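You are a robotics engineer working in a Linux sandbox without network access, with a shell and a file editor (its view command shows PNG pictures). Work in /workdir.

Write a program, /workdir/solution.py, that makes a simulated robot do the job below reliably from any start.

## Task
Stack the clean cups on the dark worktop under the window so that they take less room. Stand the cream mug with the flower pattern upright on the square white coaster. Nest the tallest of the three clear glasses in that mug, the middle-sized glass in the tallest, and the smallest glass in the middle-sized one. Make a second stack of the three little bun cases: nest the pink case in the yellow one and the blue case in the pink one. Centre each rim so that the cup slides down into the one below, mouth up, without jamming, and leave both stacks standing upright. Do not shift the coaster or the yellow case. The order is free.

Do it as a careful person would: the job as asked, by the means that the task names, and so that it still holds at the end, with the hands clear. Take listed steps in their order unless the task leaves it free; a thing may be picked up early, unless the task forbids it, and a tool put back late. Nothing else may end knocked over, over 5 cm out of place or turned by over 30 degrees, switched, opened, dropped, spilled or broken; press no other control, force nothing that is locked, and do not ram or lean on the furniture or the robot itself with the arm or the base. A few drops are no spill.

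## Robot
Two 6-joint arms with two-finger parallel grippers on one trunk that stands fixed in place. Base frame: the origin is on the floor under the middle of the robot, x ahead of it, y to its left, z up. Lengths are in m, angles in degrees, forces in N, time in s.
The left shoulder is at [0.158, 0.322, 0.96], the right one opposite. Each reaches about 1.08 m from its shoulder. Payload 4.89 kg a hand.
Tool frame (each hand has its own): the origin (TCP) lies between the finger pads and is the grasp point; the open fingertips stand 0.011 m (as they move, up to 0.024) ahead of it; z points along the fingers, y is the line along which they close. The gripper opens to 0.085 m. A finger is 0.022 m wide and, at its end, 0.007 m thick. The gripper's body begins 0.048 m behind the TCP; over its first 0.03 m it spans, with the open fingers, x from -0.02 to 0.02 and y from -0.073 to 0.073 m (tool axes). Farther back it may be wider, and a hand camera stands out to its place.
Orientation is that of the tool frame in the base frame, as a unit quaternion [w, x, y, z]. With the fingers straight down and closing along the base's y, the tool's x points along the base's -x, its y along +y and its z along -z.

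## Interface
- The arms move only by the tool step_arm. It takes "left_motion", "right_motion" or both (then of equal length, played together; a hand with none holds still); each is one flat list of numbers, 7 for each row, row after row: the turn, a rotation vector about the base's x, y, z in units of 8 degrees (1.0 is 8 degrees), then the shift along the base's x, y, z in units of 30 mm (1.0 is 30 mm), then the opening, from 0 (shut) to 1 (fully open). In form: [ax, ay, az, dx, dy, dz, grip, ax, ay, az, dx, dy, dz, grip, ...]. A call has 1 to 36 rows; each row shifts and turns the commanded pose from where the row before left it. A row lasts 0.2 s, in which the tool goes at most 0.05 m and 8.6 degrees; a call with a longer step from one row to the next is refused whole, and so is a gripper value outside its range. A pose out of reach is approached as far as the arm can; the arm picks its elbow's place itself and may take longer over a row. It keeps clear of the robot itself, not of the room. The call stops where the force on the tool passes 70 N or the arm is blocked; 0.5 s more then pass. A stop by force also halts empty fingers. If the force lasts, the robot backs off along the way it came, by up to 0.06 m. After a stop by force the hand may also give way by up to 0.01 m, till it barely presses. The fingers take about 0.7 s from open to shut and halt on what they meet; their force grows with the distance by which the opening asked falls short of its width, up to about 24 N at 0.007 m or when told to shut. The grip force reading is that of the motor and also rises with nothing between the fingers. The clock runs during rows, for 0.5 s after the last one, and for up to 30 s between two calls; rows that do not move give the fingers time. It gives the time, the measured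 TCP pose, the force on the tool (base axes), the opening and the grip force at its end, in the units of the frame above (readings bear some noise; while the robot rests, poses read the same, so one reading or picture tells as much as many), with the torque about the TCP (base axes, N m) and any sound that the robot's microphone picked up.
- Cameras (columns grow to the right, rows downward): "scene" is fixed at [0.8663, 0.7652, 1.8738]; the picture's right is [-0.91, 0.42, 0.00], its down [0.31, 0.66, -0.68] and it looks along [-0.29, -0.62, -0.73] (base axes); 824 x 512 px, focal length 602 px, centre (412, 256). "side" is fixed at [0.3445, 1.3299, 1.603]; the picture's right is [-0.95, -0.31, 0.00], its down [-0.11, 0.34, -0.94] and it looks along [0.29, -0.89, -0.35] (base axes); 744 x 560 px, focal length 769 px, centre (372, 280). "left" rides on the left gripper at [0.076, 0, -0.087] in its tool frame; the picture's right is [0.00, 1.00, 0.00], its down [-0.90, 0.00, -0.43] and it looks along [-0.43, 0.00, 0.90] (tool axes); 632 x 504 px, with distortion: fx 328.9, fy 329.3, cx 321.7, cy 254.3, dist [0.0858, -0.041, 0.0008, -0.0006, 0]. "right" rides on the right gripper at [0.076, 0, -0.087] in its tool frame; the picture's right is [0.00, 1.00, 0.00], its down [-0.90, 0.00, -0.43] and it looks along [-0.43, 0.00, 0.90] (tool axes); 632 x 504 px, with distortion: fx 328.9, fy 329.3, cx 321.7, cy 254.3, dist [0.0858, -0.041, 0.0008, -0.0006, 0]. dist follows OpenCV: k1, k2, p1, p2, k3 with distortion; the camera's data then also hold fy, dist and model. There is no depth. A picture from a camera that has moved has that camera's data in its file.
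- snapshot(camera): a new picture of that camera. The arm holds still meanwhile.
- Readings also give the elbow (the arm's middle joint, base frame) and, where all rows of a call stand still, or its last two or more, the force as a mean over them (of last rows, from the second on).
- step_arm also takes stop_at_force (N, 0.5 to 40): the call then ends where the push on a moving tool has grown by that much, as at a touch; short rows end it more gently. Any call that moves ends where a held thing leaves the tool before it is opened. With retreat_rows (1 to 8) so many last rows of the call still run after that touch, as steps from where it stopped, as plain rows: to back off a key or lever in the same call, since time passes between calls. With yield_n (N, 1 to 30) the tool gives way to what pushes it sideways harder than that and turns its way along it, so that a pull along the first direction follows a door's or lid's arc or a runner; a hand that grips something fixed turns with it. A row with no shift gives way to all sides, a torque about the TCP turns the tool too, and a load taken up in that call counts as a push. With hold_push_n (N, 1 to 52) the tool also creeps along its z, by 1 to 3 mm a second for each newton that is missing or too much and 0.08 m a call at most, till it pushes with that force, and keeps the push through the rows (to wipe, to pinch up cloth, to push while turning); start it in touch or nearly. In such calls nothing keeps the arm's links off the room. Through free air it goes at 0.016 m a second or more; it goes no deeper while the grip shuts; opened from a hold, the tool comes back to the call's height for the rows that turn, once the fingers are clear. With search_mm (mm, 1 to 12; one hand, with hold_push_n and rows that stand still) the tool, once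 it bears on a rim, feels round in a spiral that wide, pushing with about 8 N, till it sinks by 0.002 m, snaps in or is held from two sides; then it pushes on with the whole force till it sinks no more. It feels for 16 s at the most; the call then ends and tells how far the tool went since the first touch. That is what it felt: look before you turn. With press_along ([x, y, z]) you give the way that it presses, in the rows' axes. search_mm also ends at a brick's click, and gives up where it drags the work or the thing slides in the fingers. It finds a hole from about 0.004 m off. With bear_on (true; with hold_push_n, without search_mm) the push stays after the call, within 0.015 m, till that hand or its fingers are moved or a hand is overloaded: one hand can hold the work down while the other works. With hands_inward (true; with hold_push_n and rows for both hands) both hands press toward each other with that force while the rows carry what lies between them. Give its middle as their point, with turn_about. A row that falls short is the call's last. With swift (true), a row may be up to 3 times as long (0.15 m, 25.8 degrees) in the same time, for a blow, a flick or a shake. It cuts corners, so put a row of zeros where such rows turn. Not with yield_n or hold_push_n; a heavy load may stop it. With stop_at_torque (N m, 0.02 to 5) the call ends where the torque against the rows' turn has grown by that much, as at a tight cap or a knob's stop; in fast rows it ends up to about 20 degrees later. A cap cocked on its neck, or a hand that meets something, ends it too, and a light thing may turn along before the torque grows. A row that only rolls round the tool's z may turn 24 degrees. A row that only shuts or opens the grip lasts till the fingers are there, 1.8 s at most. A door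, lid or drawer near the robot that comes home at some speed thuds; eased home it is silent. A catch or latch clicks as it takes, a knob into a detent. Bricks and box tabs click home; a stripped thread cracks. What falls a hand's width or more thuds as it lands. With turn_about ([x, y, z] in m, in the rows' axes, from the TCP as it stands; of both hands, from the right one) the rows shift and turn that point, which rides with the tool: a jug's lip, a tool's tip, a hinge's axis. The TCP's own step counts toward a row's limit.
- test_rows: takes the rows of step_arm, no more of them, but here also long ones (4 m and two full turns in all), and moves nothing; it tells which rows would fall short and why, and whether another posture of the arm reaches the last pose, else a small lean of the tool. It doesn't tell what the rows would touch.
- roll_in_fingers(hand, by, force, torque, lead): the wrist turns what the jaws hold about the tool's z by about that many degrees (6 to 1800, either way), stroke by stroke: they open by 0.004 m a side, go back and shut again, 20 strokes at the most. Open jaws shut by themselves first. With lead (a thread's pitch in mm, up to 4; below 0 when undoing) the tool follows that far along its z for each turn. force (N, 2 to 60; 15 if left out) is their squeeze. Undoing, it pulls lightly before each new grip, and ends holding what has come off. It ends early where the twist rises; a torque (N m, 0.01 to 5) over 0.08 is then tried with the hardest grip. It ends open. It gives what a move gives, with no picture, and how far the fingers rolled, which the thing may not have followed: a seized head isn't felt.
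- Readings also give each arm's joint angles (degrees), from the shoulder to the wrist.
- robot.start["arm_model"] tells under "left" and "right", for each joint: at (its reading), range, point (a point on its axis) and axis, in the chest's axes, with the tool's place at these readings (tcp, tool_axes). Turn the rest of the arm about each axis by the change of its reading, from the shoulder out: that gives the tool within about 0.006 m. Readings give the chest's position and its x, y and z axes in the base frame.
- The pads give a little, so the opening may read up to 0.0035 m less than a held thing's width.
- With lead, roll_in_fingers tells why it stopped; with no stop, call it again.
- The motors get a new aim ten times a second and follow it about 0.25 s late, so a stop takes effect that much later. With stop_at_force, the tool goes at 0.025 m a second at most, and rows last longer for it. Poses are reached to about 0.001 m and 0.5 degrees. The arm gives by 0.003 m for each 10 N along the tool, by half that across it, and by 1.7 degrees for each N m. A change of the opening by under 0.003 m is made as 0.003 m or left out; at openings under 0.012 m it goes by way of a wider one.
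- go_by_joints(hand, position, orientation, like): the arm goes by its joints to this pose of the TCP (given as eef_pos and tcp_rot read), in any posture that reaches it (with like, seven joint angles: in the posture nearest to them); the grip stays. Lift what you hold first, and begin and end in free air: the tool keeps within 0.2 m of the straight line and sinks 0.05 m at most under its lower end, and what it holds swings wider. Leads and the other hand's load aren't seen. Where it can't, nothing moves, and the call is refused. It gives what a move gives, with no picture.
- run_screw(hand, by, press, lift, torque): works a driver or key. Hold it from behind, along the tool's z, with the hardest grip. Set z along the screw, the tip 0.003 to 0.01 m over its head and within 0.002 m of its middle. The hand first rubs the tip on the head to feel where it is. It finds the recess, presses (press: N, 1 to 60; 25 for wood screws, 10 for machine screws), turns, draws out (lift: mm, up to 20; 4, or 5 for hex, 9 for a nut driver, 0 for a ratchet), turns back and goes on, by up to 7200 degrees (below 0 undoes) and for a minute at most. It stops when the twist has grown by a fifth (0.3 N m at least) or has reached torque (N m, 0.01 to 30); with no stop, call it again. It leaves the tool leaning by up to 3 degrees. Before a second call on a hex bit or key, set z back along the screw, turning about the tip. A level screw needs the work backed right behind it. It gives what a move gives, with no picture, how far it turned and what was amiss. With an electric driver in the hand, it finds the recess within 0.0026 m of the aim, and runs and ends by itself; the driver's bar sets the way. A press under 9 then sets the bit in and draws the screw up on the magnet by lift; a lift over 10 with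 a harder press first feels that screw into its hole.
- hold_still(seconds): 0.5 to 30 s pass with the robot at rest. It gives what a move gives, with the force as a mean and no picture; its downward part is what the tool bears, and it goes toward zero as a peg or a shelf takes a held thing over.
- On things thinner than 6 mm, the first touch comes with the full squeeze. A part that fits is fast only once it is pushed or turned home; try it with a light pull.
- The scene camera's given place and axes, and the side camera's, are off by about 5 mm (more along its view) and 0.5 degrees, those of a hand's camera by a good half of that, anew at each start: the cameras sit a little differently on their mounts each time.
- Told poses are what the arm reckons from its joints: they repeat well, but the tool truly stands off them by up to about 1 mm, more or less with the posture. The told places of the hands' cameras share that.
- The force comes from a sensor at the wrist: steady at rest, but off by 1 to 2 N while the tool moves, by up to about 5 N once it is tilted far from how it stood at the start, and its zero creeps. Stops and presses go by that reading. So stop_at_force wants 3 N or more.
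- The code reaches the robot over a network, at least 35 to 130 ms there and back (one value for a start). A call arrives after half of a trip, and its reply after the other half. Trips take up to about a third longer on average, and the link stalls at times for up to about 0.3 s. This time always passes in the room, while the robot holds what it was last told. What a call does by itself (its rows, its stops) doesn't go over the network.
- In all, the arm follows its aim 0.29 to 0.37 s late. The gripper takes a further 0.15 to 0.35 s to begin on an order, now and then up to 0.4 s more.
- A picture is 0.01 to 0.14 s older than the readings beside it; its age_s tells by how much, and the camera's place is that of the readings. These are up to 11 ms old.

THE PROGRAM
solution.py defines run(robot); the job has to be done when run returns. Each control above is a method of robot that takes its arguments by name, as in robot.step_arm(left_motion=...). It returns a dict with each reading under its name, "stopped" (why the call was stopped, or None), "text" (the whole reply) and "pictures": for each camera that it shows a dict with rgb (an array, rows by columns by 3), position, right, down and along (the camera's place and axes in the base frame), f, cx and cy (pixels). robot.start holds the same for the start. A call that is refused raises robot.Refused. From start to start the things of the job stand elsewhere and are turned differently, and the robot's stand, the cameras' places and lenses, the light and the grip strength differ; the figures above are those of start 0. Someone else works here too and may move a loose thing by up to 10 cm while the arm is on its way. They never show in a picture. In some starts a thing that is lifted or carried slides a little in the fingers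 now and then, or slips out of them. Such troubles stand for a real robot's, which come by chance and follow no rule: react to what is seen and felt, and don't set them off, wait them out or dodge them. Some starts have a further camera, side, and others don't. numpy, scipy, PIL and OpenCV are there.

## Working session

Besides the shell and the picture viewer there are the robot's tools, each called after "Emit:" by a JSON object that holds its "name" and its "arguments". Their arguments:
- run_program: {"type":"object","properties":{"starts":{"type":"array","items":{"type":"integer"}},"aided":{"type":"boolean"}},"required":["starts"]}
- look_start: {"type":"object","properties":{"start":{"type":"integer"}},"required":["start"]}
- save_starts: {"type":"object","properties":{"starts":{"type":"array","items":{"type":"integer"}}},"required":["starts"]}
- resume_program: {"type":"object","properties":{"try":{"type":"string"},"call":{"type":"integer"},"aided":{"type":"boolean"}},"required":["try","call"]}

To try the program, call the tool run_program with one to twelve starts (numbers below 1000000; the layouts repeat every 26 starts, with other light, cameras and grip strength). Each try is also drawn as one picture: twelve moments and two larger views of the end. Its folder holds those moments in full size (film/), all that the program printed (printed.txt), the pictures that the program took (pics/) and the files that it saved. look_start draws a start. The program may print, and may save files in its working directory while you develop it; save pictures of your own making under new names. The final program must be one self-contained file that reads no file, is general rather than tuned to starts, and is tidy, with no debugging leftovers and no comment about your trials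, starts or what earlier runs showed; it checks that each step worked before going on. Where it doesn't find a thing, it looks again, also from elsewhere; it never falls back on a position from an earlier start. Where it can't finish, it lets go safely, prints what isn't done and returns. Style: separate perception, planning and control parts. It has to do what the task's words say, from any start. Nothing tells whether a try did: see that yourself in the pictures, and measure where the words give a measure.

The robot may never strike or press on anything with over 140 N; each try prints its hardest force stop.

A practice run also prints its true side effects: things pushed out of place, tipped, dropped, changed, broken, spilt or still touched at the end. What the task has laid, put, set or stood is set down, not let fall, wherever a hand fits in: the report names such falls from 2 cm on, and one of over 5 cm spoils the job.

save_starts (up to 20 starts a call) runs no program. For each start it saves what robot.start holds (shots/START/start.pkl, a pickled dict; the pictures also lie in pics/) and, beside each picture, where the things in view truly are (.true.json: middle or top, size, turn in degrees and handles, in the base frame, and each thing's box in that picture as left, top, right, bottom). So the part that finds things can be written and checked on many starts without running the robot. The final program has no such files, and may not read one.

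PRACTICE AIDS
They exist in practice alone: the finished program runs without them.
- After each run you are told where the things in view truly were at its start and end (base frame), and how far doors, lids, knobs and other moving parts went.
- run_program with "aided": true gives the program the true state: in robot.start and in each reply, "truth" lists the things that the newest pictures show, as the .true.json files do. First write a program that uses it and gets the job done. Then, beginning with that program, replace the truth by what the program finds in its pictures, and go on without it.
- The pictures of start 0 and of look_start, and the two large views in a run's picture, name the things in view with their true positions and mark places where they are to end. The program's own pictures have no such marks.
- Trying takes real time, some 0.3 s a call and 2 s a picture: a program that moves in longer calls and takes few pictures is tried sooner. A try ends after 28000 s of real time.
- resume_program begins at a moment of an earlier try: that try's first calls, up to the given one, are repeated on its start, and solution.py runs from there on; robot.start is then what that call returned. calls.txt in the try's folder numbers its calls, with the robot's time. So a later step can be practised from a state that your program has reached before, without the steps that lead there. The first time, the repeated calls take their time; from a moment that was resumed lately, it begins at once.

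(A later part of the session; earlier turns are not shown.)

```bash
cd /workdir && ls . dev src runs && wc -l src/* dev/hooks.py && cat src/10_head.py src/20_model.py
```

```text
.:
dev
pics
runs
shots
solution.py
src
start0

dev:
aided1.py
base0.py
build.sh
cal.py
cov.py
exp1.py
exp2.py
hooks.py
lib.py
logm.py
logv.py
m0.jpg
m1.jpg
m2.jpg
m3.jpg
mkaided.py
mont.py
q.py
q2.py
q3.py
q4.py
q5.py
q6.py
q7.py
q8.py
q9.py
src_v1
survey.py
sv.py
t1.py
tplan.py
tr.py
truth.py
v0.py
z.jpg
z.png
z1.jpg
za.jpg
zb.jpg

runs:
003_start0
004_start1
004_start16
004_start21
005_start1
005_start21
005_start3
006_start0
006_start15
006_start2
006_start20
006_start4
006_start8

src:
10_head.py
20_model.py
30_see.py
40_plan.py
50_control.py
60_job.py
   39 src/10_head.py
  175 src/20_model.py
  328 src/30_see.py
  382 src/40_plan.py
   94 src/50_control.py
  364 src/60_job.py
   66 dev/hooks.py
 1448 total
"""Nest the glasses in the mug on the coaster, and the bun cases in one another.

The hands work tilted forward with the camera on top, so that the camera looks
straight down into the cup between the fingers.  The glass stack is built from
the inside out, which keeps the last slide of each glass short, and is then
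stood on the coaster as a whole.

Parts: the model of things and room, perception, planning, control, the job.
Lengths are in metres and angles in degrees, all in the robot's base frame.
"""
from dataclasses import dataclass

import cv2
import numpy as np
from scipy import ndimage, optimize
from scipy.spatial.transform import Rotation, Slerp

UP = np.array([0.0, 0.0, 1.0])


def unit(vectors):
    return vectors / np.linalg.norm(vectors, axis=-1, keepdims=True)


def bearing(angle):
    """Level unit vectors at the given angles from the x axis."""
    angle = np.radians(angle)
    return np.stack([np.cos(angle), np.sin(angle), np.zeros_like(angle)], -1)


def at_height(xy, z):
    return np.array([xy[0], xy[1], z], float)


def gap(a, b):
    """Level distance between two points."""
    return float(np.hypot(a[0] - b[0], a[1] - b[1]))


# ======================================================================
# Model: the things and the room
# ======================================================================

WORKTOP = 0.910


@dataclass(frozen=True)
class Shape:
    kind: str
    height: float
    width: float        # across the rim, as the fingers meet it
    seat: float = 0.0   # from its foot up to the foot of what stands in or on it
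    rim: float = 0.0    # radius of the circle that its rim draws in a picture
    depths: tuple = ()  # how far below the rim the fingers may reach, best first


BUN_CASE = Shape("case", 0.031, 0.0680, 0.013, 0.0335, (0.010,))
SHAPES = {  # the easiest to tell from the others come first
    "yellow case": BUN_CASE,
    "pink case": BUN_CASE,
    "blue case": BUN_CASE,
    "coaster": Shape("coaster", 0.005, 0.0950, 0.005),
    "mug": Shape("mug", 0.098, 0.0796, 0.006, 0.0398, (0.020, 0.010)),
    "tall glass": Shape("glass", 0.100, 0.0676, 0.009, 0.0318, (0.014,)),
    "middle glass": Shape("glass", 0.080, 0.0556, 0.009, 0.0257, (0.007,)),
    "small glass": Shape("glass", 0.070, 0.0497, 0.009, 0.0227, (0.014,)),
}
HANDLE_SPOKES = (0.050, 0.068)  # where the mug's handle is, from the mug's axis
HANDLE_RADIUS = 0.011
HANDLE_SPAN = (0.022, 0.086)    # its lowest and highest point over the mug's foot

# The kitchen, measured from the middle of the fruit bowl.
FRUIT_BOWL = Shape("bowl", 0.065, 0.230, rim=0.115)
FREE_WORKTOP = ((-0.425, -0.48), (0.14, 0.53))
KITCHEN_POSTS = (  # x, y, radius, top
    (0.000, 0.000, 0.118, 0.978),   # fruit bowl
    (0.000, 0.000, 0.100, 1.020),   # fruit
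    (0.097, 0.166, 0.080, 0.980),   # small bowl
    (0.095, -0.243, 0.095, 1.100),  # toaster
    (0.060, -0.354, 0.095, 1.100),
)
KITCHEN_BOXES = (  # lowest and highest corner
    ((-0.43, -0.75, 0.000), (0.20, 1.50, WORKTOP)),  # worktop
    ((-0.34, -0.70, WORKTOP), (0.00, -0.49, 1.150)),  # bread bin
    ((-0.39, -0.70, 1.303), (0.09, -0.35, 1.600)),   # microwave
    ((-0.37, -0.70, 1.275), (0.00, -0.36, 1.310)),   # its brackets
    ((-0.35, -0.40, 1.330), (-0.22, -0.31, 1.560)),  # its dial and handle
)
UNSEEN_WORKTOP = ((0.55, -1.0, 0.0), (1.5, 1.5, 1.03))  # kept out of until the bowl is found


class Thing:
    """A thing of the job and where it is believed to be."""

    def __init__(self, name):
        self.name = name
        self.shape = SHAPES[name]
        self.xy = None
        self.yaw = 0.0       # of the mug's handle or the coaster's edges
        self.support = None  # what it stands in or on, if not the bare worktop
        self.load = None     # what stands in or on it

    @property
    def foot(self):
        if self.support is None:
            return WORKTOP
        return self.support.foot + self.support.shape.seat

    @property
    def level(self):
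        return self.foot + self.shape.height

    @property
    def mouth(self):
        """The middle of its rim."""
        return at_height(self.xy, self.level)

    @property
    def stack(self):
        """Itself and all that it carries."""
        return [self] + (self.load.stack if self.load else [])

    @property
    def root(self):
        """The member of its stack that stands on the worktop."""
        return self.support.root if self.support else self

    @property
    def face(self):
        """The member of its stack whose rim stands for the stack, seen from above."""
        covered = self.load is not None and self.shape.kind in ("case", "coaster")
        return self.load.face if covered else self

    def put(self, xy, support=None):
        if self.support is not None:
            self.support.load = None
        self.support = support
        if support is not None:
            support.load = self
        for thing in self.stack:
            thing.xy = None if xy is None else np.array(xy[:2], float)

    def overlaps(self, other):
        """Whether it stands so near that it may hide the other from above."""
        return self.xy is not None and gap(self.xy, other.xy) < 0.62 * (self.shape.width + other.shape.width)

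    def posts(self):
        """Upright cylinders (x, y, radius, top) that enclose it, the body first."""
        radius = self.shape.width * (0.65 if self.shape.kind == "coaster" else 0.5)
        posts = [(*self.xy, radius, self.level)]
        if self.shape.kind == "mug":
            posts += [(*(self.xy + spoke * bearing(self.yaw)[:2]), HANDLE_RADIUS,
                       self.foot + HANDLE_SPAN[1]) for spoke in HANDLE_SPOKES]
        return posts


class World:
    """All that is known of the worktop."""

    def __init__(self):
        self.things = {name: Thing(name) for name in SHAPES}
        self.bowl = None

    def __getitem__(self, name):
        return self.things[name]

    @property
    def standing(self):
        """The things that stand on the bare worktop."""
        return [thing for thing in self.things.values() if thing.support is None]

    def fixed_posts(self):
        return [(x + self.bowl[0], y + self.bowl[1], radius, top) for x, y, radius, top in KITCHEN_POSTS]

    def obstacles(self, without=(), open_to=()):
        """The room less some things, and less the bodies of those that are worked on."""
        if self.bowl is None:
            return Obstacles(np.zeros((0, 4)), np.array([UNSEEN_WORKTOP]))
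        posts = self.fixed_posts()
        for thing in self.things.values():
            if thing.xy is not None and thing not in without:
                posts += thing.posts()[1 if thing in open_to else 0:]
        return Obstacles(np.array(posts), np.array(KITCHEN_BOXES) + at_height(self.bowl, 0))

    def room_for(self, thing, spots):
        """The level distance that would be left round a thing at each of these spots."""
        reach = max(gap((x, y), thing.xy) + radius for x, y, radius, _ in thing.posts())
        posts = self.obstacles(without=thing.stack).posts
        return (np.linalg.norm(spots[:, None] - posts[:, :2], axis=-1) - posts[:, 2]).min(1) - reach

    def on_worktop(self, xy, margin):
        low, high = np.array(FREE_WORKTOP) + self.bowl
        return np.all((xy >= low + margin) & (xy <= high - margin), axis=-1)


@dataclass
class Obstacles:
    posts: np.ndarray
    boxes: np.ndarray

    def clearance(self, balls):
        """The least distance from sets of balls (..., n, [x, y, z, radius])."""
        balls = balls.astype(np.float32)
        x, y, z, radius = np.moveaxis(balls, -1, 0)
        least = np.full(x.shape, np.inf, np.float32)
        for px, py, size, top in self.posts.tolist():
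            aside = np.maximum(np.sqrt((x - px) ** 2 + (y - py) ** 2) - size, 0)
            least = np.minimum(least, aside ** 2 + np.maximum(z - top, 0) ** 2)
        for low, high in self.boxes.tolist():
            least = np.minimum(least, sum((v - np.clip(v, a, b)) ** 2
                                          for v, a, b in zip((x, y, z), low, high)))
        return (np.sqrt(least) - radius).min(-1)
```

```bash
cd /workdir && cat src/30_see.py
```

```text
# ======================================================================
# Perception: outlines in pictures that are redrawn as seen from above
# ======================================================================

SURVEY_AREA = ((0.52, -0.68), (1.38, 0.52))
CASE_HUES = {"yellow case": 48.0, "pink case": 346.0, "blue case": 194.0}
FAINT = 0.02         # contrast below this hardly counts as an edge
LEAST_MATCH = {"bowl": 0.17, "coaster": 0.18, "mug": 0.27, "glass": 0.30, "case": 0.22, "imprint": 0.22}
SURE_MATCH = 0.36
PAD_FACE = ((0.0444, 0.0496), (-0.0250, 0.0095))  # y and z span of a finger's upper face


class View:
    """A hand camera's picture, with the tool's pose and opening at the time."""

    def __init__(self, hand, picture, tool_position, tool_axes, opening, mount_error):
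        self.hand = hand
        self.rgb = picture["rgb"].astype(np.float32)
        self.axes = np.array([picture["right"], picture["down"], picture["along"]]).T
        self.told_position = np.array(picture["position"])
        self.focal = np.array([picture["f"], picture.get("fy", picture["f"])])
        self.centre = np.array([picture["cx"], picture["cy"]])
        self.distortion = picture.get("dist", np.zeros(5))
        self.tool_position, self.tool_axes, self.opening = tool_position, tool_axes, opening
        self.correct(mount_error)

    def correct(self, mount_error):
        """Allow for the camera sitting so far off its told place, in tool axes."""
        self.position = self.told_position + self.tool_axes @ mount_error
        self.open_to_room = np.ones(self.rgb.shape[:2], np.uint8)
        for part in finger_parts(self.opening):
            self.cover(self.from_tool(part))

    def cover(self, corners):
        """Disregard what lies behind the body with these corners."""
        cv2.fillConvexPoly(self.open_to_room, cv2.convexHull(self.project(corners).astype(np.int32)), 0)

    def from_tool(self, points):
        return self.tool_position + points @ self.tool_axes.T

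    def project(self, points):
        local = (points - self.position) @ self.axes
        x, y = (np.clip(local[..., i] / np.maximum(local[..., 2], 1e-3), -1.3, 1.3) for i in (0, 1))
        k1, k2, p1, p2, k3 = self.distortion
        r2 = x * x + y * y
        gain = 1 + r2 * (k1 + r2 * (k2 + r2 * k3))
        bent = np.stack([x * gain + 2 * p1 * x * y + p2 * (r2 + 2 * x * x),
                         y * gain + 2 * p2 * x * y + p1 * (r2 + 2 * y * y)], -1)
        return (bent * self.focal + self.centre).astype(np.float32)

    def sample(self, points):
        """The colours at a grid of points, and which of them are in sight."""
        pixels = self.project(points)
        return (cv2.remap(self.rgb, pixels, None, cv2.INTER_LINEAR, borderMode=cv2.BORDER_REPLICATE),
                cv2.remap(self.open_to_room, pixels, None, cv2.INTER_NEAREST))

    def sees(self, points, posts):
        """Which points lie in the picture, and neither behind the fingers nor behind a post."""
        seen = self.sample(points[None])[1][0] > 0
        sight = (self.position - points) / (self.position[2] - points[:, 2:])
        for x, y, radius, top in posts:
            climbs = np.linspace(0, 1, 12)[:, None, None] * (top - points[:, 2:])
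            passing = np.linalg.norm((points + climbs * sight)[..., :2] - [x, y], axis=-1).min(0)
            seen &= (passing > radius + 0.004) | (top < points[:, 2])
        return seen


def finger_parts(opening):
    """Corners, in tool axes, of the pads and links that hide the room from the camera."""
    tip, side = fingertip(opening), opening / 2
    pad = [(x, side + y, tip - back) for x in (-0.012, 0.012)
           for y, back in ((-0.001, -0.001), (0.009, -0.001), (-0.001, 0.04), (0.018, 0.04))]
    link = [(x, y, z) for x in (-0.014, 0.020)
            for y, z in ((side - 0.002, tip - 0.04), (side + 0.022, tip - 0.034), (0.075, -0.06), (0.02, -0.06))]
    return [np.array(part) * [1, sign, 1] for part in (pad, link) for sign in (-1, 1)]


def find_mount_error(views):
    """Where a camera really sits, from the lit upper faces of its open fingers."""
    (inner, outer), (rear, tip) = PAD_FACE
    rims = [((y, z), (way, 0)) for z in np.linspace(rear, tip, 18)[1:-1] for y, way in ((inner, 1), (outer, -1))]
    rims += [((y, rear), (0, 1)) for y in np.linspace(inner, outer, 12)[1:-1]]
    edge = np.array([(PAD_HALF_WIDTH, sign * y, z) for (y, z), _ in rims for sign in (-1, 1)])
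    inward = np.array([(0.0, sign * y, z) for _, (y, z) in rims for sign in (-1, 1)])

    def contrast(errors, reach):
        total = 0.0
        for view in views:
            for sign in (1, -1):
                points = view.from_tool(edge + sign * reach * inward - errors[:, None])
                total = total + sign * view.sample(points)[0].mean((1, 2))
        return total

    error = np.zeros(3)
    for step, count in ((0.0008, 12), (0.0003, 4), (0.0001, 4)):
        offsets = step * np.arange(-count, count + 1)
        errors = error + np.stack(np.meshgrid(offsets, offsets, offsets), -1).reshape(-1, 3)
        error = errors[np.argmax(contrast(errors, max(step, 0.0004)))]
    return error


def tone_of(rgb, name):
    """Lightness or, for a bun case, how purely each colour is the case's own."""
    if name not in CASE_HUES:
        return np.log(rgb.mean(-1) + 25.0)
    angles = np.radians(CASE_HUES[name] - np.array([0, 120, 240], np.float32))
    purity = rgb @ np.cos(angles) - 1.2 * np.abs(rgb @ np.sin(angles))
    return np.maximum(purity, 0) / (rgb.max(-1) + 25.0)


def marks_of(rgb, tone, name, step):
    """Near 1 on the colour of a bun case, or on the coaster's blue and yellow specks."""
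    if name in CASE_HUES:
        return tone / 0.2
    if name == "coaster":
        blueness = (rgb[..., 2] - rgb[..., 0]) / (rgb.max(-1) + 25.0)
        return np.minimum(np.abs(band_pass(blueness, 0.002 / step)), 0.05) / 0.010
    return np.ones_like(tone)


def band_pass(image, size):
    return cv2.GaussianBlur(image, (0, 0), size) - cv2.GaussianBlur(image, (0, 0), 2.6 * size)


class Chart:
    """What some views show on one level, laid over each other on a grid of places.

    It holds a relief for each camera: near 1 on the side of an edge that has
    the stronger tone, and near -1 on the other side or on a dark line.
    """

    def __init__(self, views, name, low, high, level, step):
        self.step = step
        self.places = np.stack(np.meshgrid(np.arange(low[0], high[0], step),
                                           np.arange(low[1], high[1], step), indexing="ij"), -1)
        points = np.dstack([self.places, np.full(self.places.shape[:2], level)]).astype(np.float32)
        reliefs, marks, count = {}, 0.0, 1e-6
        for view in views:
            rgb, seen = view.sample(points)
            tone = tone_of(rgb, name)
            contrast = band_pass(tone, 1.0)
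            reliefs[view.hand] = reliefs.get(view.hand, 0.0) + seen * contrast / np.hypot(contrast, FAINT)
            marks = marks + seen * marks_of(rgb, tone, name, step)
            count = count + seen.astype(np.float32)
        self.reliefs = [relief / (count + (0.3 if len(views) > 1 else 0.0)) for relief in reliefs.values()]
        self.likeness = 1.0
        if name in CASE_HUES or name == "coaster":
            self.likeness = np.minimum(cv2.GaussianBlur(marks / count, (0, 0), 0.014 / step), 1.0)

    @classmethod
    def around(cls, views, name, centre, radius, step):
        return cls(views, name, centre - radius, centre + radius, centre[2], step)

    def near(self, xy, radius):
        return np.hypot(self.places[..., 0] - xy[0], self.places[..., 1] - xy[1]) < radius

    def match(self, outline):
        """For each place, how well the reliefs fit an outline (x, y, weight) centred there."""
        half = int(np.abs(outline[:, :2]).max() / self.step) + 2
        size = 2 * half + 1
        cells = outline[:, :2] / self.step + half
        corner = np.floor(cells).astype(int)
        kernel = np.zeros(size * size)
        for offset in np.ndindex(2, 2):
            share = np.prod(1 - np.abs(cells - corner - offset), -1)
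            kernel += np.bincount((corner + offset) @ [size, 1], share * outline[:, 2], size * size)
        kernel = (kernel / np.abs(kernel).sum()).reshape(size, size).astype(np.float32)
        scores = [cv2.filter2D(relief, -1, kernel, borderType=cv2.BORDER_CONSTANT) for relief in self.reliefs]
        if len(scores) > 1:  # two cameras may disagree by a few millimetres
            slack = cv2.getStructuringElement(cv2.MORPH_ELLIPSE, (5, 5))
            scores = [cv2.GaussianBlur(cv2.dilate(score, slack), (0, 0), 0.7) for score in scores]
        return self.likeness * sum(scores)

    def best(self, outlines, allowed):
        """Which of some outlines fits best, where among the allowed places, and how well."""
        tops = []
        for outline in outlines:
            scores = self.match(outline)
            cell = np.unravel_index(np.argmax(np.where(allowed, scores, -1)), scores.shape)
            tops.append((float(scores[cell]), self.places[cell] + self.step * summit(scores, cell)))
        index = int(np.argmax([score for score, _ in tops]))
        return index, tops[index][1], tops[index][0]


def summit(scores, cell):
    """Where, within half a cell, the parabolas through a cell and its neighbours peak."""
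    patch = np.pad(scores, 1, "edge")[cell[0]:cell[0] + 3, cell[1]:cell[1] + 3]
    before, here, after = np.stack([patch[:, 1], patch[1]], -1)
    return np.clip((after - before) / np.maximum(2 * (2 * here - before - after), 1e-6), -0.5, 0.5)


def circle(radius, weight):
    return radius * bearing(np.arange(0.0, 360.0, 1.0)) + weight * UP


def square(width, weight):
    normals = np.repeat(np.arange(0.0, 360.0, 90.0), 90)
    along = np.tile(np.linspace(-0.5, 0.5, 90), 4)[:, None]
    return width * (bearing(normals) / 2 + along * bearing(normals + 90)) + weight * UP


def turned(outline, yaw):
    return Rotation.from_euler("z", yaw, degrees=True).apply(outline)


def outline_of(shape, step):
    """The light and dark lines by which a thing is known from above."""
    side = 1.5 * step
    if shape.kind == "coaster":
        return np.vstack([square(shape.width - 2 * side, 1.0), square(shape.width + 2 * side, -1.0)])
    if shape.kind == "glass":
        lines = ((shape.rim, -1.0), (shape.rim - 2.2 * side, 0.4), (shape.rim + 2.2 * side, 0.4))
    else:
        lines = ((shape.rim - side, 1.0), (shape.rim + side, -1.0))
    return np.vstack([circle(*line) for line in lines])


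@dataclass
class Sighting:
    xy: np.ndarray
    score: float
    yaw: float = 0.0
    mouth: np.ndarray = None  # the middle of the rim, with its height judged by its size


def find_bowl(views):
    """The middle of the fruit bowl, the landmark of the kitchen, or None."""
    chart = Chart(views, "bowl", *SURVEY_AREA, WORKTOP + FRUIT_BOWL.height, 0.002)
    _, xy, score = chart.best([outline_of(FRUIT_BOWL, chart.step)], True)
    return xy if score >= LEAST_MATCH["bowl"] else None


def find_handle(views, mug, xy):
    """The direction in which the mug's handle points."""
    chart = Chart.around(views, mug.name, at_height(xy, mug.foot + 0.080), 0.090, 0.00125)
    bar = np.array([(spoke, sign * aside, weight) for spoke in np.linspace(0.046, 0.072, 22)
                    for aside, weight in ((0.004, 1.0), (0.008, -1.0)) for sign in (-1, 1)])
    yaws = np.arange(0.0, 360.0, 4.0)
    return yaws[chart.best([turned(bar, yaw) for yaw in yaws], chart.near(xy, 0.0015))[0]]


def search(views, world):
    """Find all that stands on the worktop; gives the sightings, by thing."""
    sightings = {}
    low, high = np.array(FREE_WORKTOP) + world.bowl + [[-0.05], [0.05]]
    for thing in world.standing:
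        face = thing.face
        flat = face.shape.kind == "coaster"
        chart = Chart(views, face.name, low, high, face.level, 0.00125)
        allowed = world.on_worktop(chart.places, 0.035 if flat else 0.008)
        for x, y, radius, _ in world.fixed_posts():
            allowed &= ~chart.near((x, y), radius)
        for other, sighting in sightings.items():
            if "coaster" not in (thing.name, other.name):
                allowed &= ~chart.near(sighting.xy, 0.42 * (thing.shape.width + other.shape.width))
        yaws = np.arange(0.0, 90.0, 3.0) if flat else [0.0]
        index, xy, score = chart.best([turned(outline_of(face.shape, chart.step), yaw) for yaw in yaws], allowed)
        if score >= LEAST_MATCH[face.shape.kind]:
            yaw = find_handle(views, face, xy) if face.shape.kind == "mug" else yaws[index]
            sightings[thing] = Sighting(xy, score, yaw)
    return sightings


def fit(view, thing, mouth, reach, outline, poses):
    """The best fit of an outline near a place, among some turns and sizes."""
    chart = Chart.around([view], thing.name, mouth, reach + 0.75 * thing.shape.width, fine_step(thing))
    outlines = [turned(outline * [size, size, 1], yaw) for yaw, size in poses]
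    index, xy, score = chart.best(outlines, chart.near(mouth, reach))
    yaw, size = poses[index]
    return Sighting(xy, score, yaw, view.position + (at_height(xy, mouth[2]) - view.position) / size)


def fine_step(thing):
    return 0.0008 if thing.shape.kind == "coaster" else 0.0005


def locate(view, thing, mouth, reach=0.015):
    """Measure from close by a thing that should have its rim about here, or give None."""
    if thing.shape.kind == "coaster":
        poses = [(thing.yaw + turn, 1.0) for turn in np.arange(-4.5, 4.6, 1.5)]
    else:
        poses = [(0.0, size) for size in np.linspace(0.92, 1.08, 17)]
    seen = fit(view, thing, mouth, reach, outline_of(thing.shape, fine_step(thing)), poses)
    return seen if seen.score >= LEAST_MATCH[thing.shape.kind] else None


def imprint(view, cup):
    """The lines along a cup's rim just as this view shows them, as an outline."""
    chart = Chart.around([view], cup.name, cup.mouth, 0.6 * cup.shape.width, fine_step(cup))
    band = chart.near(cup.xy, 0.57 * cup.shape.width) & ~chart.near(cup.xy, 0.3 * cup.shape.width)
    band &= np.abs(chart.reliefs[0]) > 0.5
    return np.column_stack([chart.places[band] - cup.xy, chart.reliefs[0][band] ** 3])


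def track(view, cup, mouth, outline, turn):
    """Find a held cup again by its imprint, after the hand has turned so far; or give None."""
    seen = fit(view, cup, mouth, 0.014, outline, [(turn, size) for size in np.arange(0.84, 1.09, 0.01)])
    return seen if seen.score >= LEAST_MATCH["imprint"] else None


def is_lined(view, glass):
    """Whether another rim runs just inside this glass's own."""
    radii = np.arange(0.74, 0.89, 0.0155) * glass.shape.rim
    rgb, _ = view.sample(glass.mouth + radii[:, None, None] * bearing(np.arange(0.0, 360.0, 2.0)))
    tone = cv2.blur(tone_of(rgb, glass.name), (5, 1))
    return np.median(np.abs(tone[2:] - tone[:-2]).max(0)) > 0.07


def is_missing(view, thing, posts):
    """Whether much of a thing's known place is in sight, and the thing is not there."""
    outline = turned(outline_of(thing.shape, 0.001), thing.yaw)
    in_sight = view.sees(thing.mouth + outline * [1, 1, 0], posts)
    if in_sight.mean() < 0.45:
        return False
    chart = Chart.around([view], thing.name, thing.mouth, 0.01 + 0.75 * thing.shape.width, 0.001)
    chart.likeness = 1.0
    return chart.best([outline[in_sight]], chart.near(thing.xy, 0.007))[2] < LEAST_MATCH[thing.shape.kind]


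def is_astray(view, thing, posts):
    """Whether a thing shows a little way off its known place, where no post stands."""
    chart = Chart.around([view], thing.name, thing.mouth, 0.11 + 0.75 * thing.shape.width, 0.001)
    allowed = chart.near(thing.xy, 0.11) & ~chart.near(thing.xy, 0.020)
    for x, y, radius, _ in posts:
        allowed &= ~chart.near((x, y), radius)
    outline = outline_of(thing.shape, chart.step)
    yaws = np.arange(0.0, 90.0, 3.0) if thing.shape.kind == "coaster" else [0.0]
    return chart.best([turned(outline, yaw) for yaw in yaws], allowed)[2] >= SURE_MATCH
```

```bash
cd /workdir && cat src/40_plan.py src/50_control.py
```

```text
# ======================================================================
# Planning: reach, clearance and the choice of grips and paths
# ======================================================================

FULL_OPENING = 0.085
PAD_HALF_WIDTH = 0.011
CASE_SQUEEZE = 0.052     # holds a bun case with little more than a newton
HOVER = 0.045            # how far over a grip or a release the hand looks down
LEAST_CLEARANCE = 0.004
GOOD_CLEARANCE = 0.020
FIXED = ("coaster", "yellow case")
TILTS = (45, 38, 52, 30, 58)
SWINGS = np.arange(-56.0, 57.0, 4.0)  # headings tried, from the line to the shoulder


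def tool_axes(heading, tilt):
    """The tool leaning forward from straight down, jaws level, camera on top."""
    ahead, tilt = bearing(np.asarray(heading, float)), np.radians(tilt)
    x = np.cos(tilt) * ahead + np.sin(tilt) * UP
    z = np.sin(tilt) * ahead - np.cos(tilt) * UP
    return np.stack([x, np.cross(z, x), z], -1)


def fingertip(opening):
    """How far the fingertips stand ahead of the TCP; they swing out as they shut."""
    link, spread = 0.05715, 0.0376
    swing = spread - (FULL_OPENING - opening) / 2
    return 0.011 + np.sqrt(link ** 2 - swing ** 2) - np.sqrt(link ** 2 - spread ** 2)


def lowest_corner(opening):
    """The point midway between the pads' lowest corners, in tool axes."""
    return np.array([-PAD_HALF_WIDTH, 0.0, fingertip(opening)])


def hand_balls(opening):
    """Balls (x, y, z, radius) in tool axes that enclose the hand."""
    tip, side = fingertip(opening), opening / 2
    balls = []
    for sign in (-1, 1):
        for x in (-1, 1):
            balls += [(0.008 * x, sign * (side + 0.0035), tip - back, 0.0045)
                      for back in (0.003, 0.013, 0.023, 0.033)]
            balls += [(0.008 * x, sign * (side + 0.014), tip - 0.042, 0.010)]
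            balls += [(0.008 * x, sign * y, z, 0.014)
                      for y in (0.010, 0.035, 0.060) for z in (-0.060, -0.085)]
        balls += [(-0.050, 0.010 * sign, z, 0.016) for z in (-0.096, -0.120)]
    balls += [(0.0, 0.0, z, 0.046) for z in (-0.115, -0.150, -0.185)]
    balls += [(0.082, 0.0, -0.100, 0.026)]
    return np.array(balls)


def cup_balls(cup, mouths, yaws):
    """Balls that enclose the foot of a carried cup, and a mug's handle."""
    shape, size = cup.shape, 0.005
    spokes = bearing(np.arange(0.0, 360.0, 22.5)) * (shape.width / 2 - size)
    points = mouths[..., None, :] + spokes + (size - shape.height) * UP
    balls = [np.concatenate([points, np.full(points.shape[:-1] + (1,), size)], -1)]
    if shape.kind == "mug":
        for spoke in HANDLE_SPOKES:
            for z in np.linspace(HANDLE_SPAN[0] + HANDLE_RADIUS, HANDLE_SPAN[1] - HANDLE_RADIUS, 3):
                point = mouths + spoke * bearing(yaws) + (z - shape.height) * UP
                size = np.full(point.shape[:-1] + (1,), HANDLE_RADIUS)
                balls.append(np.concatenate([point, size], -1)[..., None, :])
    return np.concatenate(balls, -2)


class Kinematics:
    """One arm with its elbow up; all methods take arrays of poses."""

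    UPPER_ARM, FOREARM, SIDE_STEP, WRIST, TOOL = 0.425, 0.392, 0.134, 0.100, 0.242
    LEAST_BEND = 14.0

    def __init__(self, start, hand):
        model = start["arm_model"][hand]
        self.hand = hand
        self.side = 1.0 if hand == "right" else -1.0
        self.base = np.array(start["chest position"]) + model["point"][0]
        self.limits = np.array(model["range"]) + [1.0, -1.0]
        self.limits[2] = 0.0
        self.limits[3, 0] = self.LEAST_BEND

    def heading_to(self, xy):
        return np.degrees(np.arctan2(xy[1] - self.base[1], xy[0] - self.base[0]))

    def lookout(self, x, outward, z, tilt, inward):
        """A tool pose so far out on the arm's own side, and turned so far toward the other."""
        return np.array([x, -self.side * outward, z]), tool_axes(self.side * inward, tilt)

    def inverse(self, position, axes):
        """Joint angles for tool poses, and whether these lie within the limits."""
        y, z = axes[..., 1], axes[..., 2]
        wrist = position - self.TOOL * z - self.base
        span = np.maximum(np.hypot(wrist[..., 0], wrist[..., 1]), self.SIDE_STEP)
        pan = np.arctan2(wrist[..., 1], wrist[..., 0]) - self.side * np.arcsin(self.SIDE_STEP / span)
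        ahead = bearing(np.degrees(pan))
        left = np.cross(UP, ahead)
        link = unit(np.cross(z, left))
        knuckle = wrist - self.WRIST * link
        out, up = (knuckle * ahead).sum(-1), knuckle[..., 2]
        a, b = self.UPPER_ARM, self.FOREARM
        bend = np.arccos(np.clip((out ** 2 + up ** 2 - a * a - b * b) / (2 * a * b), -1, 1))
        lean = np.arctan2(out, up) - np.arctan2(b * np.sin(bend), a + b * np.cos(bend))
        pitch = np.arctan2(link[..., 2], (link * ahead).sum(-1))
        splay = np.arccos(self.side * (z * left).sum(-1))
        level = np.cross(link, z)
        roll = np.arctan2((np.cross(level, y) * z).sum(-1), (level * y).sum(-1))
        joints = np.degrees(np.stack([self.side * pan, lean, 0 * pan, bend, lean + bend + pitch,
                                      splay, self.side * roll], -1))
        return joints, np.all((joints >= self.limits[:, 0]) & (joints <= self.limits[:, 1]), -1)

    def forward(self, joints):
        """Tool position and axes, and balls that enclose the forearm and the wrist."""
        pan, lean, _, bend, pitch, splay, roll = np.radians(np.moveaxis(joints, -1, 0))[..., None]
        ahead = bearing(np.degrees(self.side * pan[..., 0]))
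        left = np.cross(UP, ahead)
        inward = self.side * left
        elbow = self.base + self.UPPER_ARM * (np.sin(lean) * ahead + np.cos(lean) * UP)
        knuckle = elbow + self.FOREARM * (np.sin(lean + bend) * ahead + np.cos(lean + bend) * UP)
        link = np.cos(pitch - lean - bend) * ahead + np.sin(pitch - lean - bend) * UP
        z = np.sin(splay) * np.cross(left, link) + np.cos(splay) * inward
        level = np.cross(link, z)
        y = np.cos(roll) * level + self.side * np.sin(roll) * np.cross(z, level)
        bend_point = knuckle + self.SIDE_STEP * inward
        wrist = bend_point + self.WRIST * link
        points = [knuckle + step * inward for step in (-0.015, 0.030, 0.080)]
        points += [knuckle + share * (elbow - knuckle) for share in (0.12, 0.25, 0.5)]
        points += [bend_point + step * link for step in (-0.020, 0.040)]
        points += [wrist + step * z for step in (-0.020, 0.020)]
        points = np.stack(points, -2)
        balls = np.concatenate([points, np.full(points.shape[:-1] + (1,), 0.048)], -1)
        return wrist + self.TOOL * z, np.stack([np.cross(y, z), y, z], -1), balls

    def clearance(self, joints, opening, obstacles):
        position, axes, arm = self.forward(joints)
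        local = hand_balls(opening)
        points = position[..., None, :] + local[:, :3] @ np.swapaxes(axes, -1, -2)
        radii = np.broadcast_to(local[:, 3:], points.shape[:-1] + (1,))
        return obstacles.clearance(np.concatenate([np.concatenate([points, radii], -1), arm], -2))

    def assess(self, position, axes, opening, obstacles):
        """Joint angles and clearance of tool poses; -1 where they are out of reach."""
        axes = np.broadcast_to(axes, position.shape + (3,))
        joints, reached = self.inverse(position, axes)
        return joints, np.where(reached, self.clearance(joints, opening, obstacles), -1.0)


@dataclass
class Grip:
    """How a hand holds a cup: across the rim, between the pads' lowest corners."""
    shape: Shape
    tilt: float
    depth: float

    def __post_init__(self):
        slope = np.tan(np.radians(self.tilt))
        ahead = self.depth * (1 / slope - slope) / 4
        self.mouth = lowest_corner(self.closed) + [ahead, 0, self.depth] @ tool_axes(0, self.tilt)

    @property
    def closed(self):
        """The opening while the cup is held; a bun case gives a little."""
        return CASE_SQUEEZE if self.shape.kind == "case" else self.shape.width

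    @property
    def squeeze(self):
        """The opening to ask for."""
        return self.closed - (0.0 if self.shape.kind == "case" else 0.008)

    @property
    def wide(self):
        return min(self.shape.width + 0.014, FULL_OPENING)

    @property
    def sag(self):
        """The extra height that lets the cup clear things even if it slides in the fingers."""
        return max(self.depth - 0.010, 0.0)

    def entry(self, support):
        """The height of the rim while the cup's foot passes just over the support."""
        return (WORKTOP if support is None else support.level + self.sag) + self.shape.height + 0.013

    def pose(self, mouth, heading):
        """The tool pose that has the middle of the cup's rim at the given point."""
        axes = tool_axes(heading, self.tilt)
        return mouth - axes @ self.mouth, axes

    def lowest(self, support):
        """The height of the rim once the cup is seated or the fingers meet the rim below."""
        if support is None:
            return WORKTOP + self.shape.height
        seated = support.foot + support.shape.seat + self.shape.height
        return max(seated, support.level + self.depth)


@dataclass
class Transfer:
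    """Take the cup and set it in or on the support, or else down at a free spot."""
    cup: Thing
    support: Thing
    spot: np.ndarray
    arm: Kinematics
    grip: Grip
    pick_heading: float
    place_heading: float
    cost: float

    @property
    def goal(self):
        return self.spot if self.support is None else self.support.xy


def crowding(clearance):
    """The cost of little clearance."""
    cost = 8.0 * (np.maximum(GOOD_CLEARANCE - clearance, 0) / GOOD_CLEARANCE) ** 2
    return np.where(clearance < LEAST_CLEARANCE, np.inf, cost)


class Planner:
    def __init__(self, world, arms):
        self.world = world
        self.arms = arms

    def stances(self, arm, grip, xy, heights, obstacles):
        """For each heading over a place: its cost, and which way the wrist is rolled."""
        headings = arm.heading_to(xy) + SWINGS
        mouths = np.array([at_height(xy, z) for z in heights])[:, None]
        joints, clearance = arm.assess(*grip.pose(mouths, headings), grip.wide, obstacles)
        stretch = np.maximum(40.0 - joints[..., 3].min(0), 0) / 18.0
        roll = np.sign(joints[..., 6])
        cost = crowding(clearance.min(0)) + stretch ** 2 + (SWINGS / 35.0) ** 2 + 0.7 * (roll[0] < 0)
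        steady = np.all((roll == roll[0]) & (np.abs(joints[..., 6]) < arm.limits[6, 1] - 4), 0)
        return headings, np.where(steady, cost, np.inf), roll[0]

    def transfer(self, cup, support=None, spot=None):
        """The best way for either arm to move the cup, or None."""
        goal = spot if support is None else support.xy
        at_pick = self.world.obstacles(open_to=cup.stack)
        at_place = self.world.obstacles(without=cup.stack, open_to=[support])
        options = []
        for arm in self.arms:
            for tilt in TILTS:
                for rank, depth in enumerate(cup.shape.depths):
                    grip = Grip(cup.shape, tilt, depth)
                    rim, lowest = cup.mouth[2], grip.lowest(support)
                    picks, pick_cost, pick_roll = self.stances(
                        arm, grip, cup.xy, (rim, rim + HOVER), at_pick)
                    if not np.isfinite(pick_cost).any():
                        continue
                    places, place_cost, place_roll = self.stances(
                        arm, grip, goal, (lowest, lowest + HOVER, grip.entry(support)), at_place)
                    cost = pick_cost[:, None] + place_cost + ((tilt - 44) / 10) ** 2 + 1.5 * rank
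                    cost[pick_roll[:, None] != place_roll] = np.inf
                    yaws = cup.yaw + places - picks[:, None]
                    cost += self.handle_cost(cup, at_height(goal, lowest), yaws, at_place)
                    for index in np.argsort(cost, axis=None)[:3]:
                        i, j = np.unravel_index(index, cost.shape)
                        if np.isfinite(cost[i, j]):
                            options.append(Transfer(cup, support, spot, arm, grip,
                                                    picks[i], places[j], cost[i, j]))
        options.sort(key=lambda option: option.cost)
        return next((o for o in options[:10] if self.carry(o, cup.mouth, o.pick_heading)), None)

    def detour(self, cup, support):
        """A move of either cup to a free spot, after which the one can go into the other."""
        low, high = np.array(FREE_WORKTOP) + self.world.bowl
        spots = np.mgrid[low[0] + 0.07:high[0]:0.04, low[1] + 0.07:high[1] - 0.06:0.04].reshape(2, -1).T
        for moved in (cup, support):
            if moved.root.name in FIXED or moved.support is not None:
                continue
            home, room = moved.xy, self.world.room_for(moved, spots)
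            way = sum(np.linalg.norm(spots - thing.xy, axis=1) for thing in (cup, support))
            order = np.argsort(way + np.abs(spots[:, 1]) + 0.5 * spots[:, 0])
            for spot in spots[order[room[order] > 0.040]][:12]:
                first = self.transfer(moved, spot=spot)
                moved.put(spot)
                second = first and self.transfer(cup, support)
                moved.put(home)
                if second:
                    return first
        return None

    @staticmethod
    def handle_cost(cup, mouth, yaws, obstacles):
        if cup.shape.kind != "mug":
            return 0.0
        balls = cup_balls(cup, np.broadcast_to(mouth, yaws.shape + (3,)), yaws)
        return crowding(obstacles.clearance(balls[..., -6:, :]) + 0.004)

    def carry(self, plan, start, heading):
        """Waypoints (rim's middle, heading) to just over the goal, no higher than need be."""
        cup, grip = plan.cup, plan.grip
        obstacles = self.world.obstacles(without=cup.stack)
        shares = np.linspace(0, 1, int(gap(start, plan.goal) / 0.015) + 2)
        track = start[:2] + shares[:, None] * (plan.goal - start[:2])
        headings = heading + shares * (plan.place_heading - heading)
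        heights = grip.entry(plan.support) + 0.012 * np.arange(-9, 11)
        heights = heights[heights >= WORKTOP + cup.shape.height + 0.012]
        mouths = np.zeros((len(heights), len(track), 3))
        mouths[..., :2], mouths[..., 2] = track, heights[:, None]
        _, for_arm = plan.arm.assess(*grip.pose(mouths, headings), grip.closed, obstacles)
        yaws = np.broadcast_to(cup.yaw + headings - plan.pick_heading, mouths.shape[:-1])
        obstacles.posts[:, 3] += grip.sag
        for_cup = obstacles.clearance(cup_balls(cup, mouths, yaws))
        for margin in (0.012, LEAST_CLEARANCE):
            free = (np.minimum(for_arm, for_cup) >= margin) & (heights[:, None] >= start[2] - 0.006)
            level, path = 0, []
            for step in range(len(track) - 1):
                levels = level + np.flatnonzero(free[level:, step] & free[level:, step + 1])
                if not levels.size:
                    break
                level = levels[0]
                path += [(mouths[level, k], headings[k]) for k in (step, step + 1)]
            else:
                return path
        return None

    def last_stop(self, plan, path):
        """How many waypoints lead to the last low one where the cup could well be set down."""
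        cup, grip = plan.cup, plan.grip
        mouths, headings = (np.array(column) for column in zip(*path))
        standing = mouths * [1, 1, 0] + (WORKTOP + cup.shape.height) * UP
        obstacles = self.world.obstacles(without=cup.stack)
        _, clearance = plan.arm.assess(*grip.pose(standing, headings), grip.wide, obstacles)
        easy = ((mouths[:, 2] <= mouths[0, 2]) & (clearance > 0.008)
                & (self.world.room_for(cup, mouths[:, :2]) > 0.025)
                & self.world.on_worktop(mouths[:, :2], 0.035)
                & (np.linalg.norm(mouths[:, :2] - cup.xy, axis=1) > 0.03))
        return int(np.flatnonzero(easy)[-1]) + 1 if easy.any() else 0

    def twist(self, plan, grip, mouth, angle):
        """The turn by this angle, either way, for which the hand has more room."""
        angles = np.array([angle, -angle])
        obstacles = self.world.obstacles(without=plan.cup.root.stack)
        joints, clearance = plan.arm.assess(*grip.pose(mouth, plan.place_heading + angles), grip.wide, obstacles)
        rolled = np.sign(joints[:, 6]) != np.sign(plan.arm.inverse(*grip.pose(mouth, plan.place_heading))[0][6])
        return angles[np.argmax(np.minimum(clearance, GOOD_CLEARANCE) + 1e-5 * joints[:, 3] - rolled)]

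    def travel(self, arm, joints, opening, position, axes):
        """Joint angles, closely spaced, that take the empty hand to a pose, or None."""
        obstacles = self.world.obstacles()
        goal, reached = arm.inverse(position, axes)
        if not reached:
            return None
        routes = [[joints, goal]]
        for height, back in ((1.09, 0.0), (1.13, 0.08), (1.16, 0.2)):
            leave, arrive = (self.raised(arm, q, height, back) for q in (joints, goal))
            routes.append([joints, leave, arrive, goal])
        best, most = None, LEAST_CLEARANCE
        for route in routes:
            path = joint_path(arm, route)
            clearance = arm.clearance(path, opening, obstacles)
            if clearance.min() >= min(0.035, clearance[0] - 0.001, clearance[-1] - 0.001):
                return path
            if clearance[1:].min() > most:
                best, most = path, clearance[1:].min()
        return best

    @staticmethod
    def raised(arm, joints, height, back):
        """The same pose lifted clear of the cups, drawn in as far as the reach demands."""
        position, axes, _ = arm.forward(joints)
        inward = -bearing(arm.heading_to(position))
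        points = at_height(position, max(position[2], height)) + np.arange(back, 0.3, 0.02)[:, None] * inward
        found, _ = arm.inverse(points, np.broadcast_to(axes, (len(points), 3, 3)))
        lifted = found[np.argmax(found[:, 3] > 25.0)]
        lifted[6] = joints[6]
        return lifted


def joint_path(arm, route):
    """Joint angles along a route, so close together that each step fits in a row."""
    path = [route[0]]
    for start, end in zip(route, route[1:]):
        position, axes, _ = arm.forward(np.linspace(start, end, 13))
        shift = np.linalg.norm(np.diff(position, axis=0), axis=1).max()
        turn = np.degrees(Rotation.from_matrix(axes[1:] @ np.swapaxes(axes[:-1], 1, 2)).magnitude()).max()
        steps = int(np.ceil(12 * max(shift / 0.030, turn / 7.5) - 0.05))
        path += list(np.linspace(start, end, steps + 1)[1:])
    return np.array(path if len(path) > 1 else [route[0], route[-1]])


# ======================================================================
# Control: moving one arm
# ======================================================================

class Setback(Exception):
    """A step did not go as planned; the job looks again and plans anew."""


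class Slide(Setback):
    """The cup has shifted in the fingers; it is set down and taken anew."""


class Arm:
    ROW_SHIFT, ROW_TURN, MOST_ROWS = 0.030, 8.0, 36

    def __init__(self, robot, hand):
        self.robot = robot
        self.hand = hand
        self.kinematics = Kinematics(robot.start, hand)
        self.opening = FULL_OPENING
        self.mount_error = None
        self.read(robot.start)

    def read(self, reply):
        w, x, y, z = reply[f"{self.hand}_tcp_rot"]
        self.axes = Rotation.from_quat([x, y, z, w]).as_matrix()
        self.position = np.array(reply[f"{self.hand}_eef_pos"], float)
        self.joints = np.array(reply[f"{self.hand}_joint angles"], float)
        self.force = np.array(reply[f"{self.hand}_contact_force"], float)
        self.width = reply[f"{self.hand}_gripper_width"]

    @property
    def heading(self):
        return np.degrees(np.arctan2(-self.axes[0, 1], self.axes[1, 1]))

    def play(self, positions, axes, rest=1, touch=None):
        """Go through poses, a row each; with touch, tell whether that force ended it."""
        positions = np.concatenate([[self.position], positions])
        axes = np.concatenate([[self.axes], axes])
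        turns = Rotation.from_matrix(axes[1:] @ np.swapaxes(axes[:-1], 1, 2)).as_rotvec(degrees=True)
        steps = np.hstack([turns / self.ROW_TURN, np.diff(positions, axis=0) / self.ROW_SHIFT])
        steps = np.vstack([steps, np.zeros((rest, 6))])
        rows = np.hstack([steps, np.full((len(steps), 1), min(self.opening / FULL_OPENING, 1.0))])
        options = {} if touch is None else {"stop_at_force": touch}
        for first in range(0, len(rows), self.MOST_ROWS):
            motion = {f"{self.hand}_motion": rows[first:first + self.MOST_ROWS].ravel().tolist()}
            try:
                reply = self.robot.step_arm(**motion, **options)
            except self.robot.Refused as refusal:
                raise Setback(f"a move of the {self.hand} arm was refused ({refusal})") from refusal
            self.read(reply)
            if reply["stopped"]:
                if touch is not None and "force" in reply["stopped"]:
                    return True
                raise Setback(reply["stopped"].split(";")[0])
        return False

    def follow(self, joints):
        positions, axes, _ = self.kinematics.forward(joints[1:])
        self.play(positions, axes)

    def glide(self, poses, pace=0.020, **options):
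        """Go straight from pose to pose at so many metres a row, easing in and out."""
        positions = np.array([self.position] + [pose[0] for pose in poses])
        turns = Rotation.from_matrix([self.axes] + [pose[1] for pose in poses])
        lengths = np.maximum(np.linalg.norm(np.diff(positions, axis=0), axis=1) / pace,
                             np.degrees((turns[1:] * turns[:-1].inv()).magnitude()) / 4.0)
        times = np.concatenate([[0.0], np.cumsum(lengths + 1e-6)])
        speeds = np.ones(int(times[-1]) + 2)
        speeds[[0, -1]] = 0.5
        ticks = np.minimum(np.cumsum(speeds) / speeds.sum() * times[-1], times[-1])
        points = np.stack([np.interp(ticks, times, column) for column in positions.T], -1)
        return self.play(points, Slerp(times, turns)(ticks).as_matrix(), **options)

    def shift(self, step, **options):
        return self.glide([(self.position + step, self.axes)], **options)

    def set_opening(self, opening):
        self.opening = opening
        self.play([self.position], [self.axes], rest=3)

    def look(self):
        picture = self.robot.snapshot(camera=self.hand)["pictures"][self.hand]
        error = np.zeros(3) if self.mount_error is None else self.mount_error
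        return View(self.hand, picture, self.position, self.axes, self.width, error)

    def calibrate(self, views):
        """Learn from the first pictures where the camera sits, and correct them."""
        if self.mount_error is None:
            self.mount_error = find_mount_error(views)
            for view in views:
                view.correct(self.mount_error)
```

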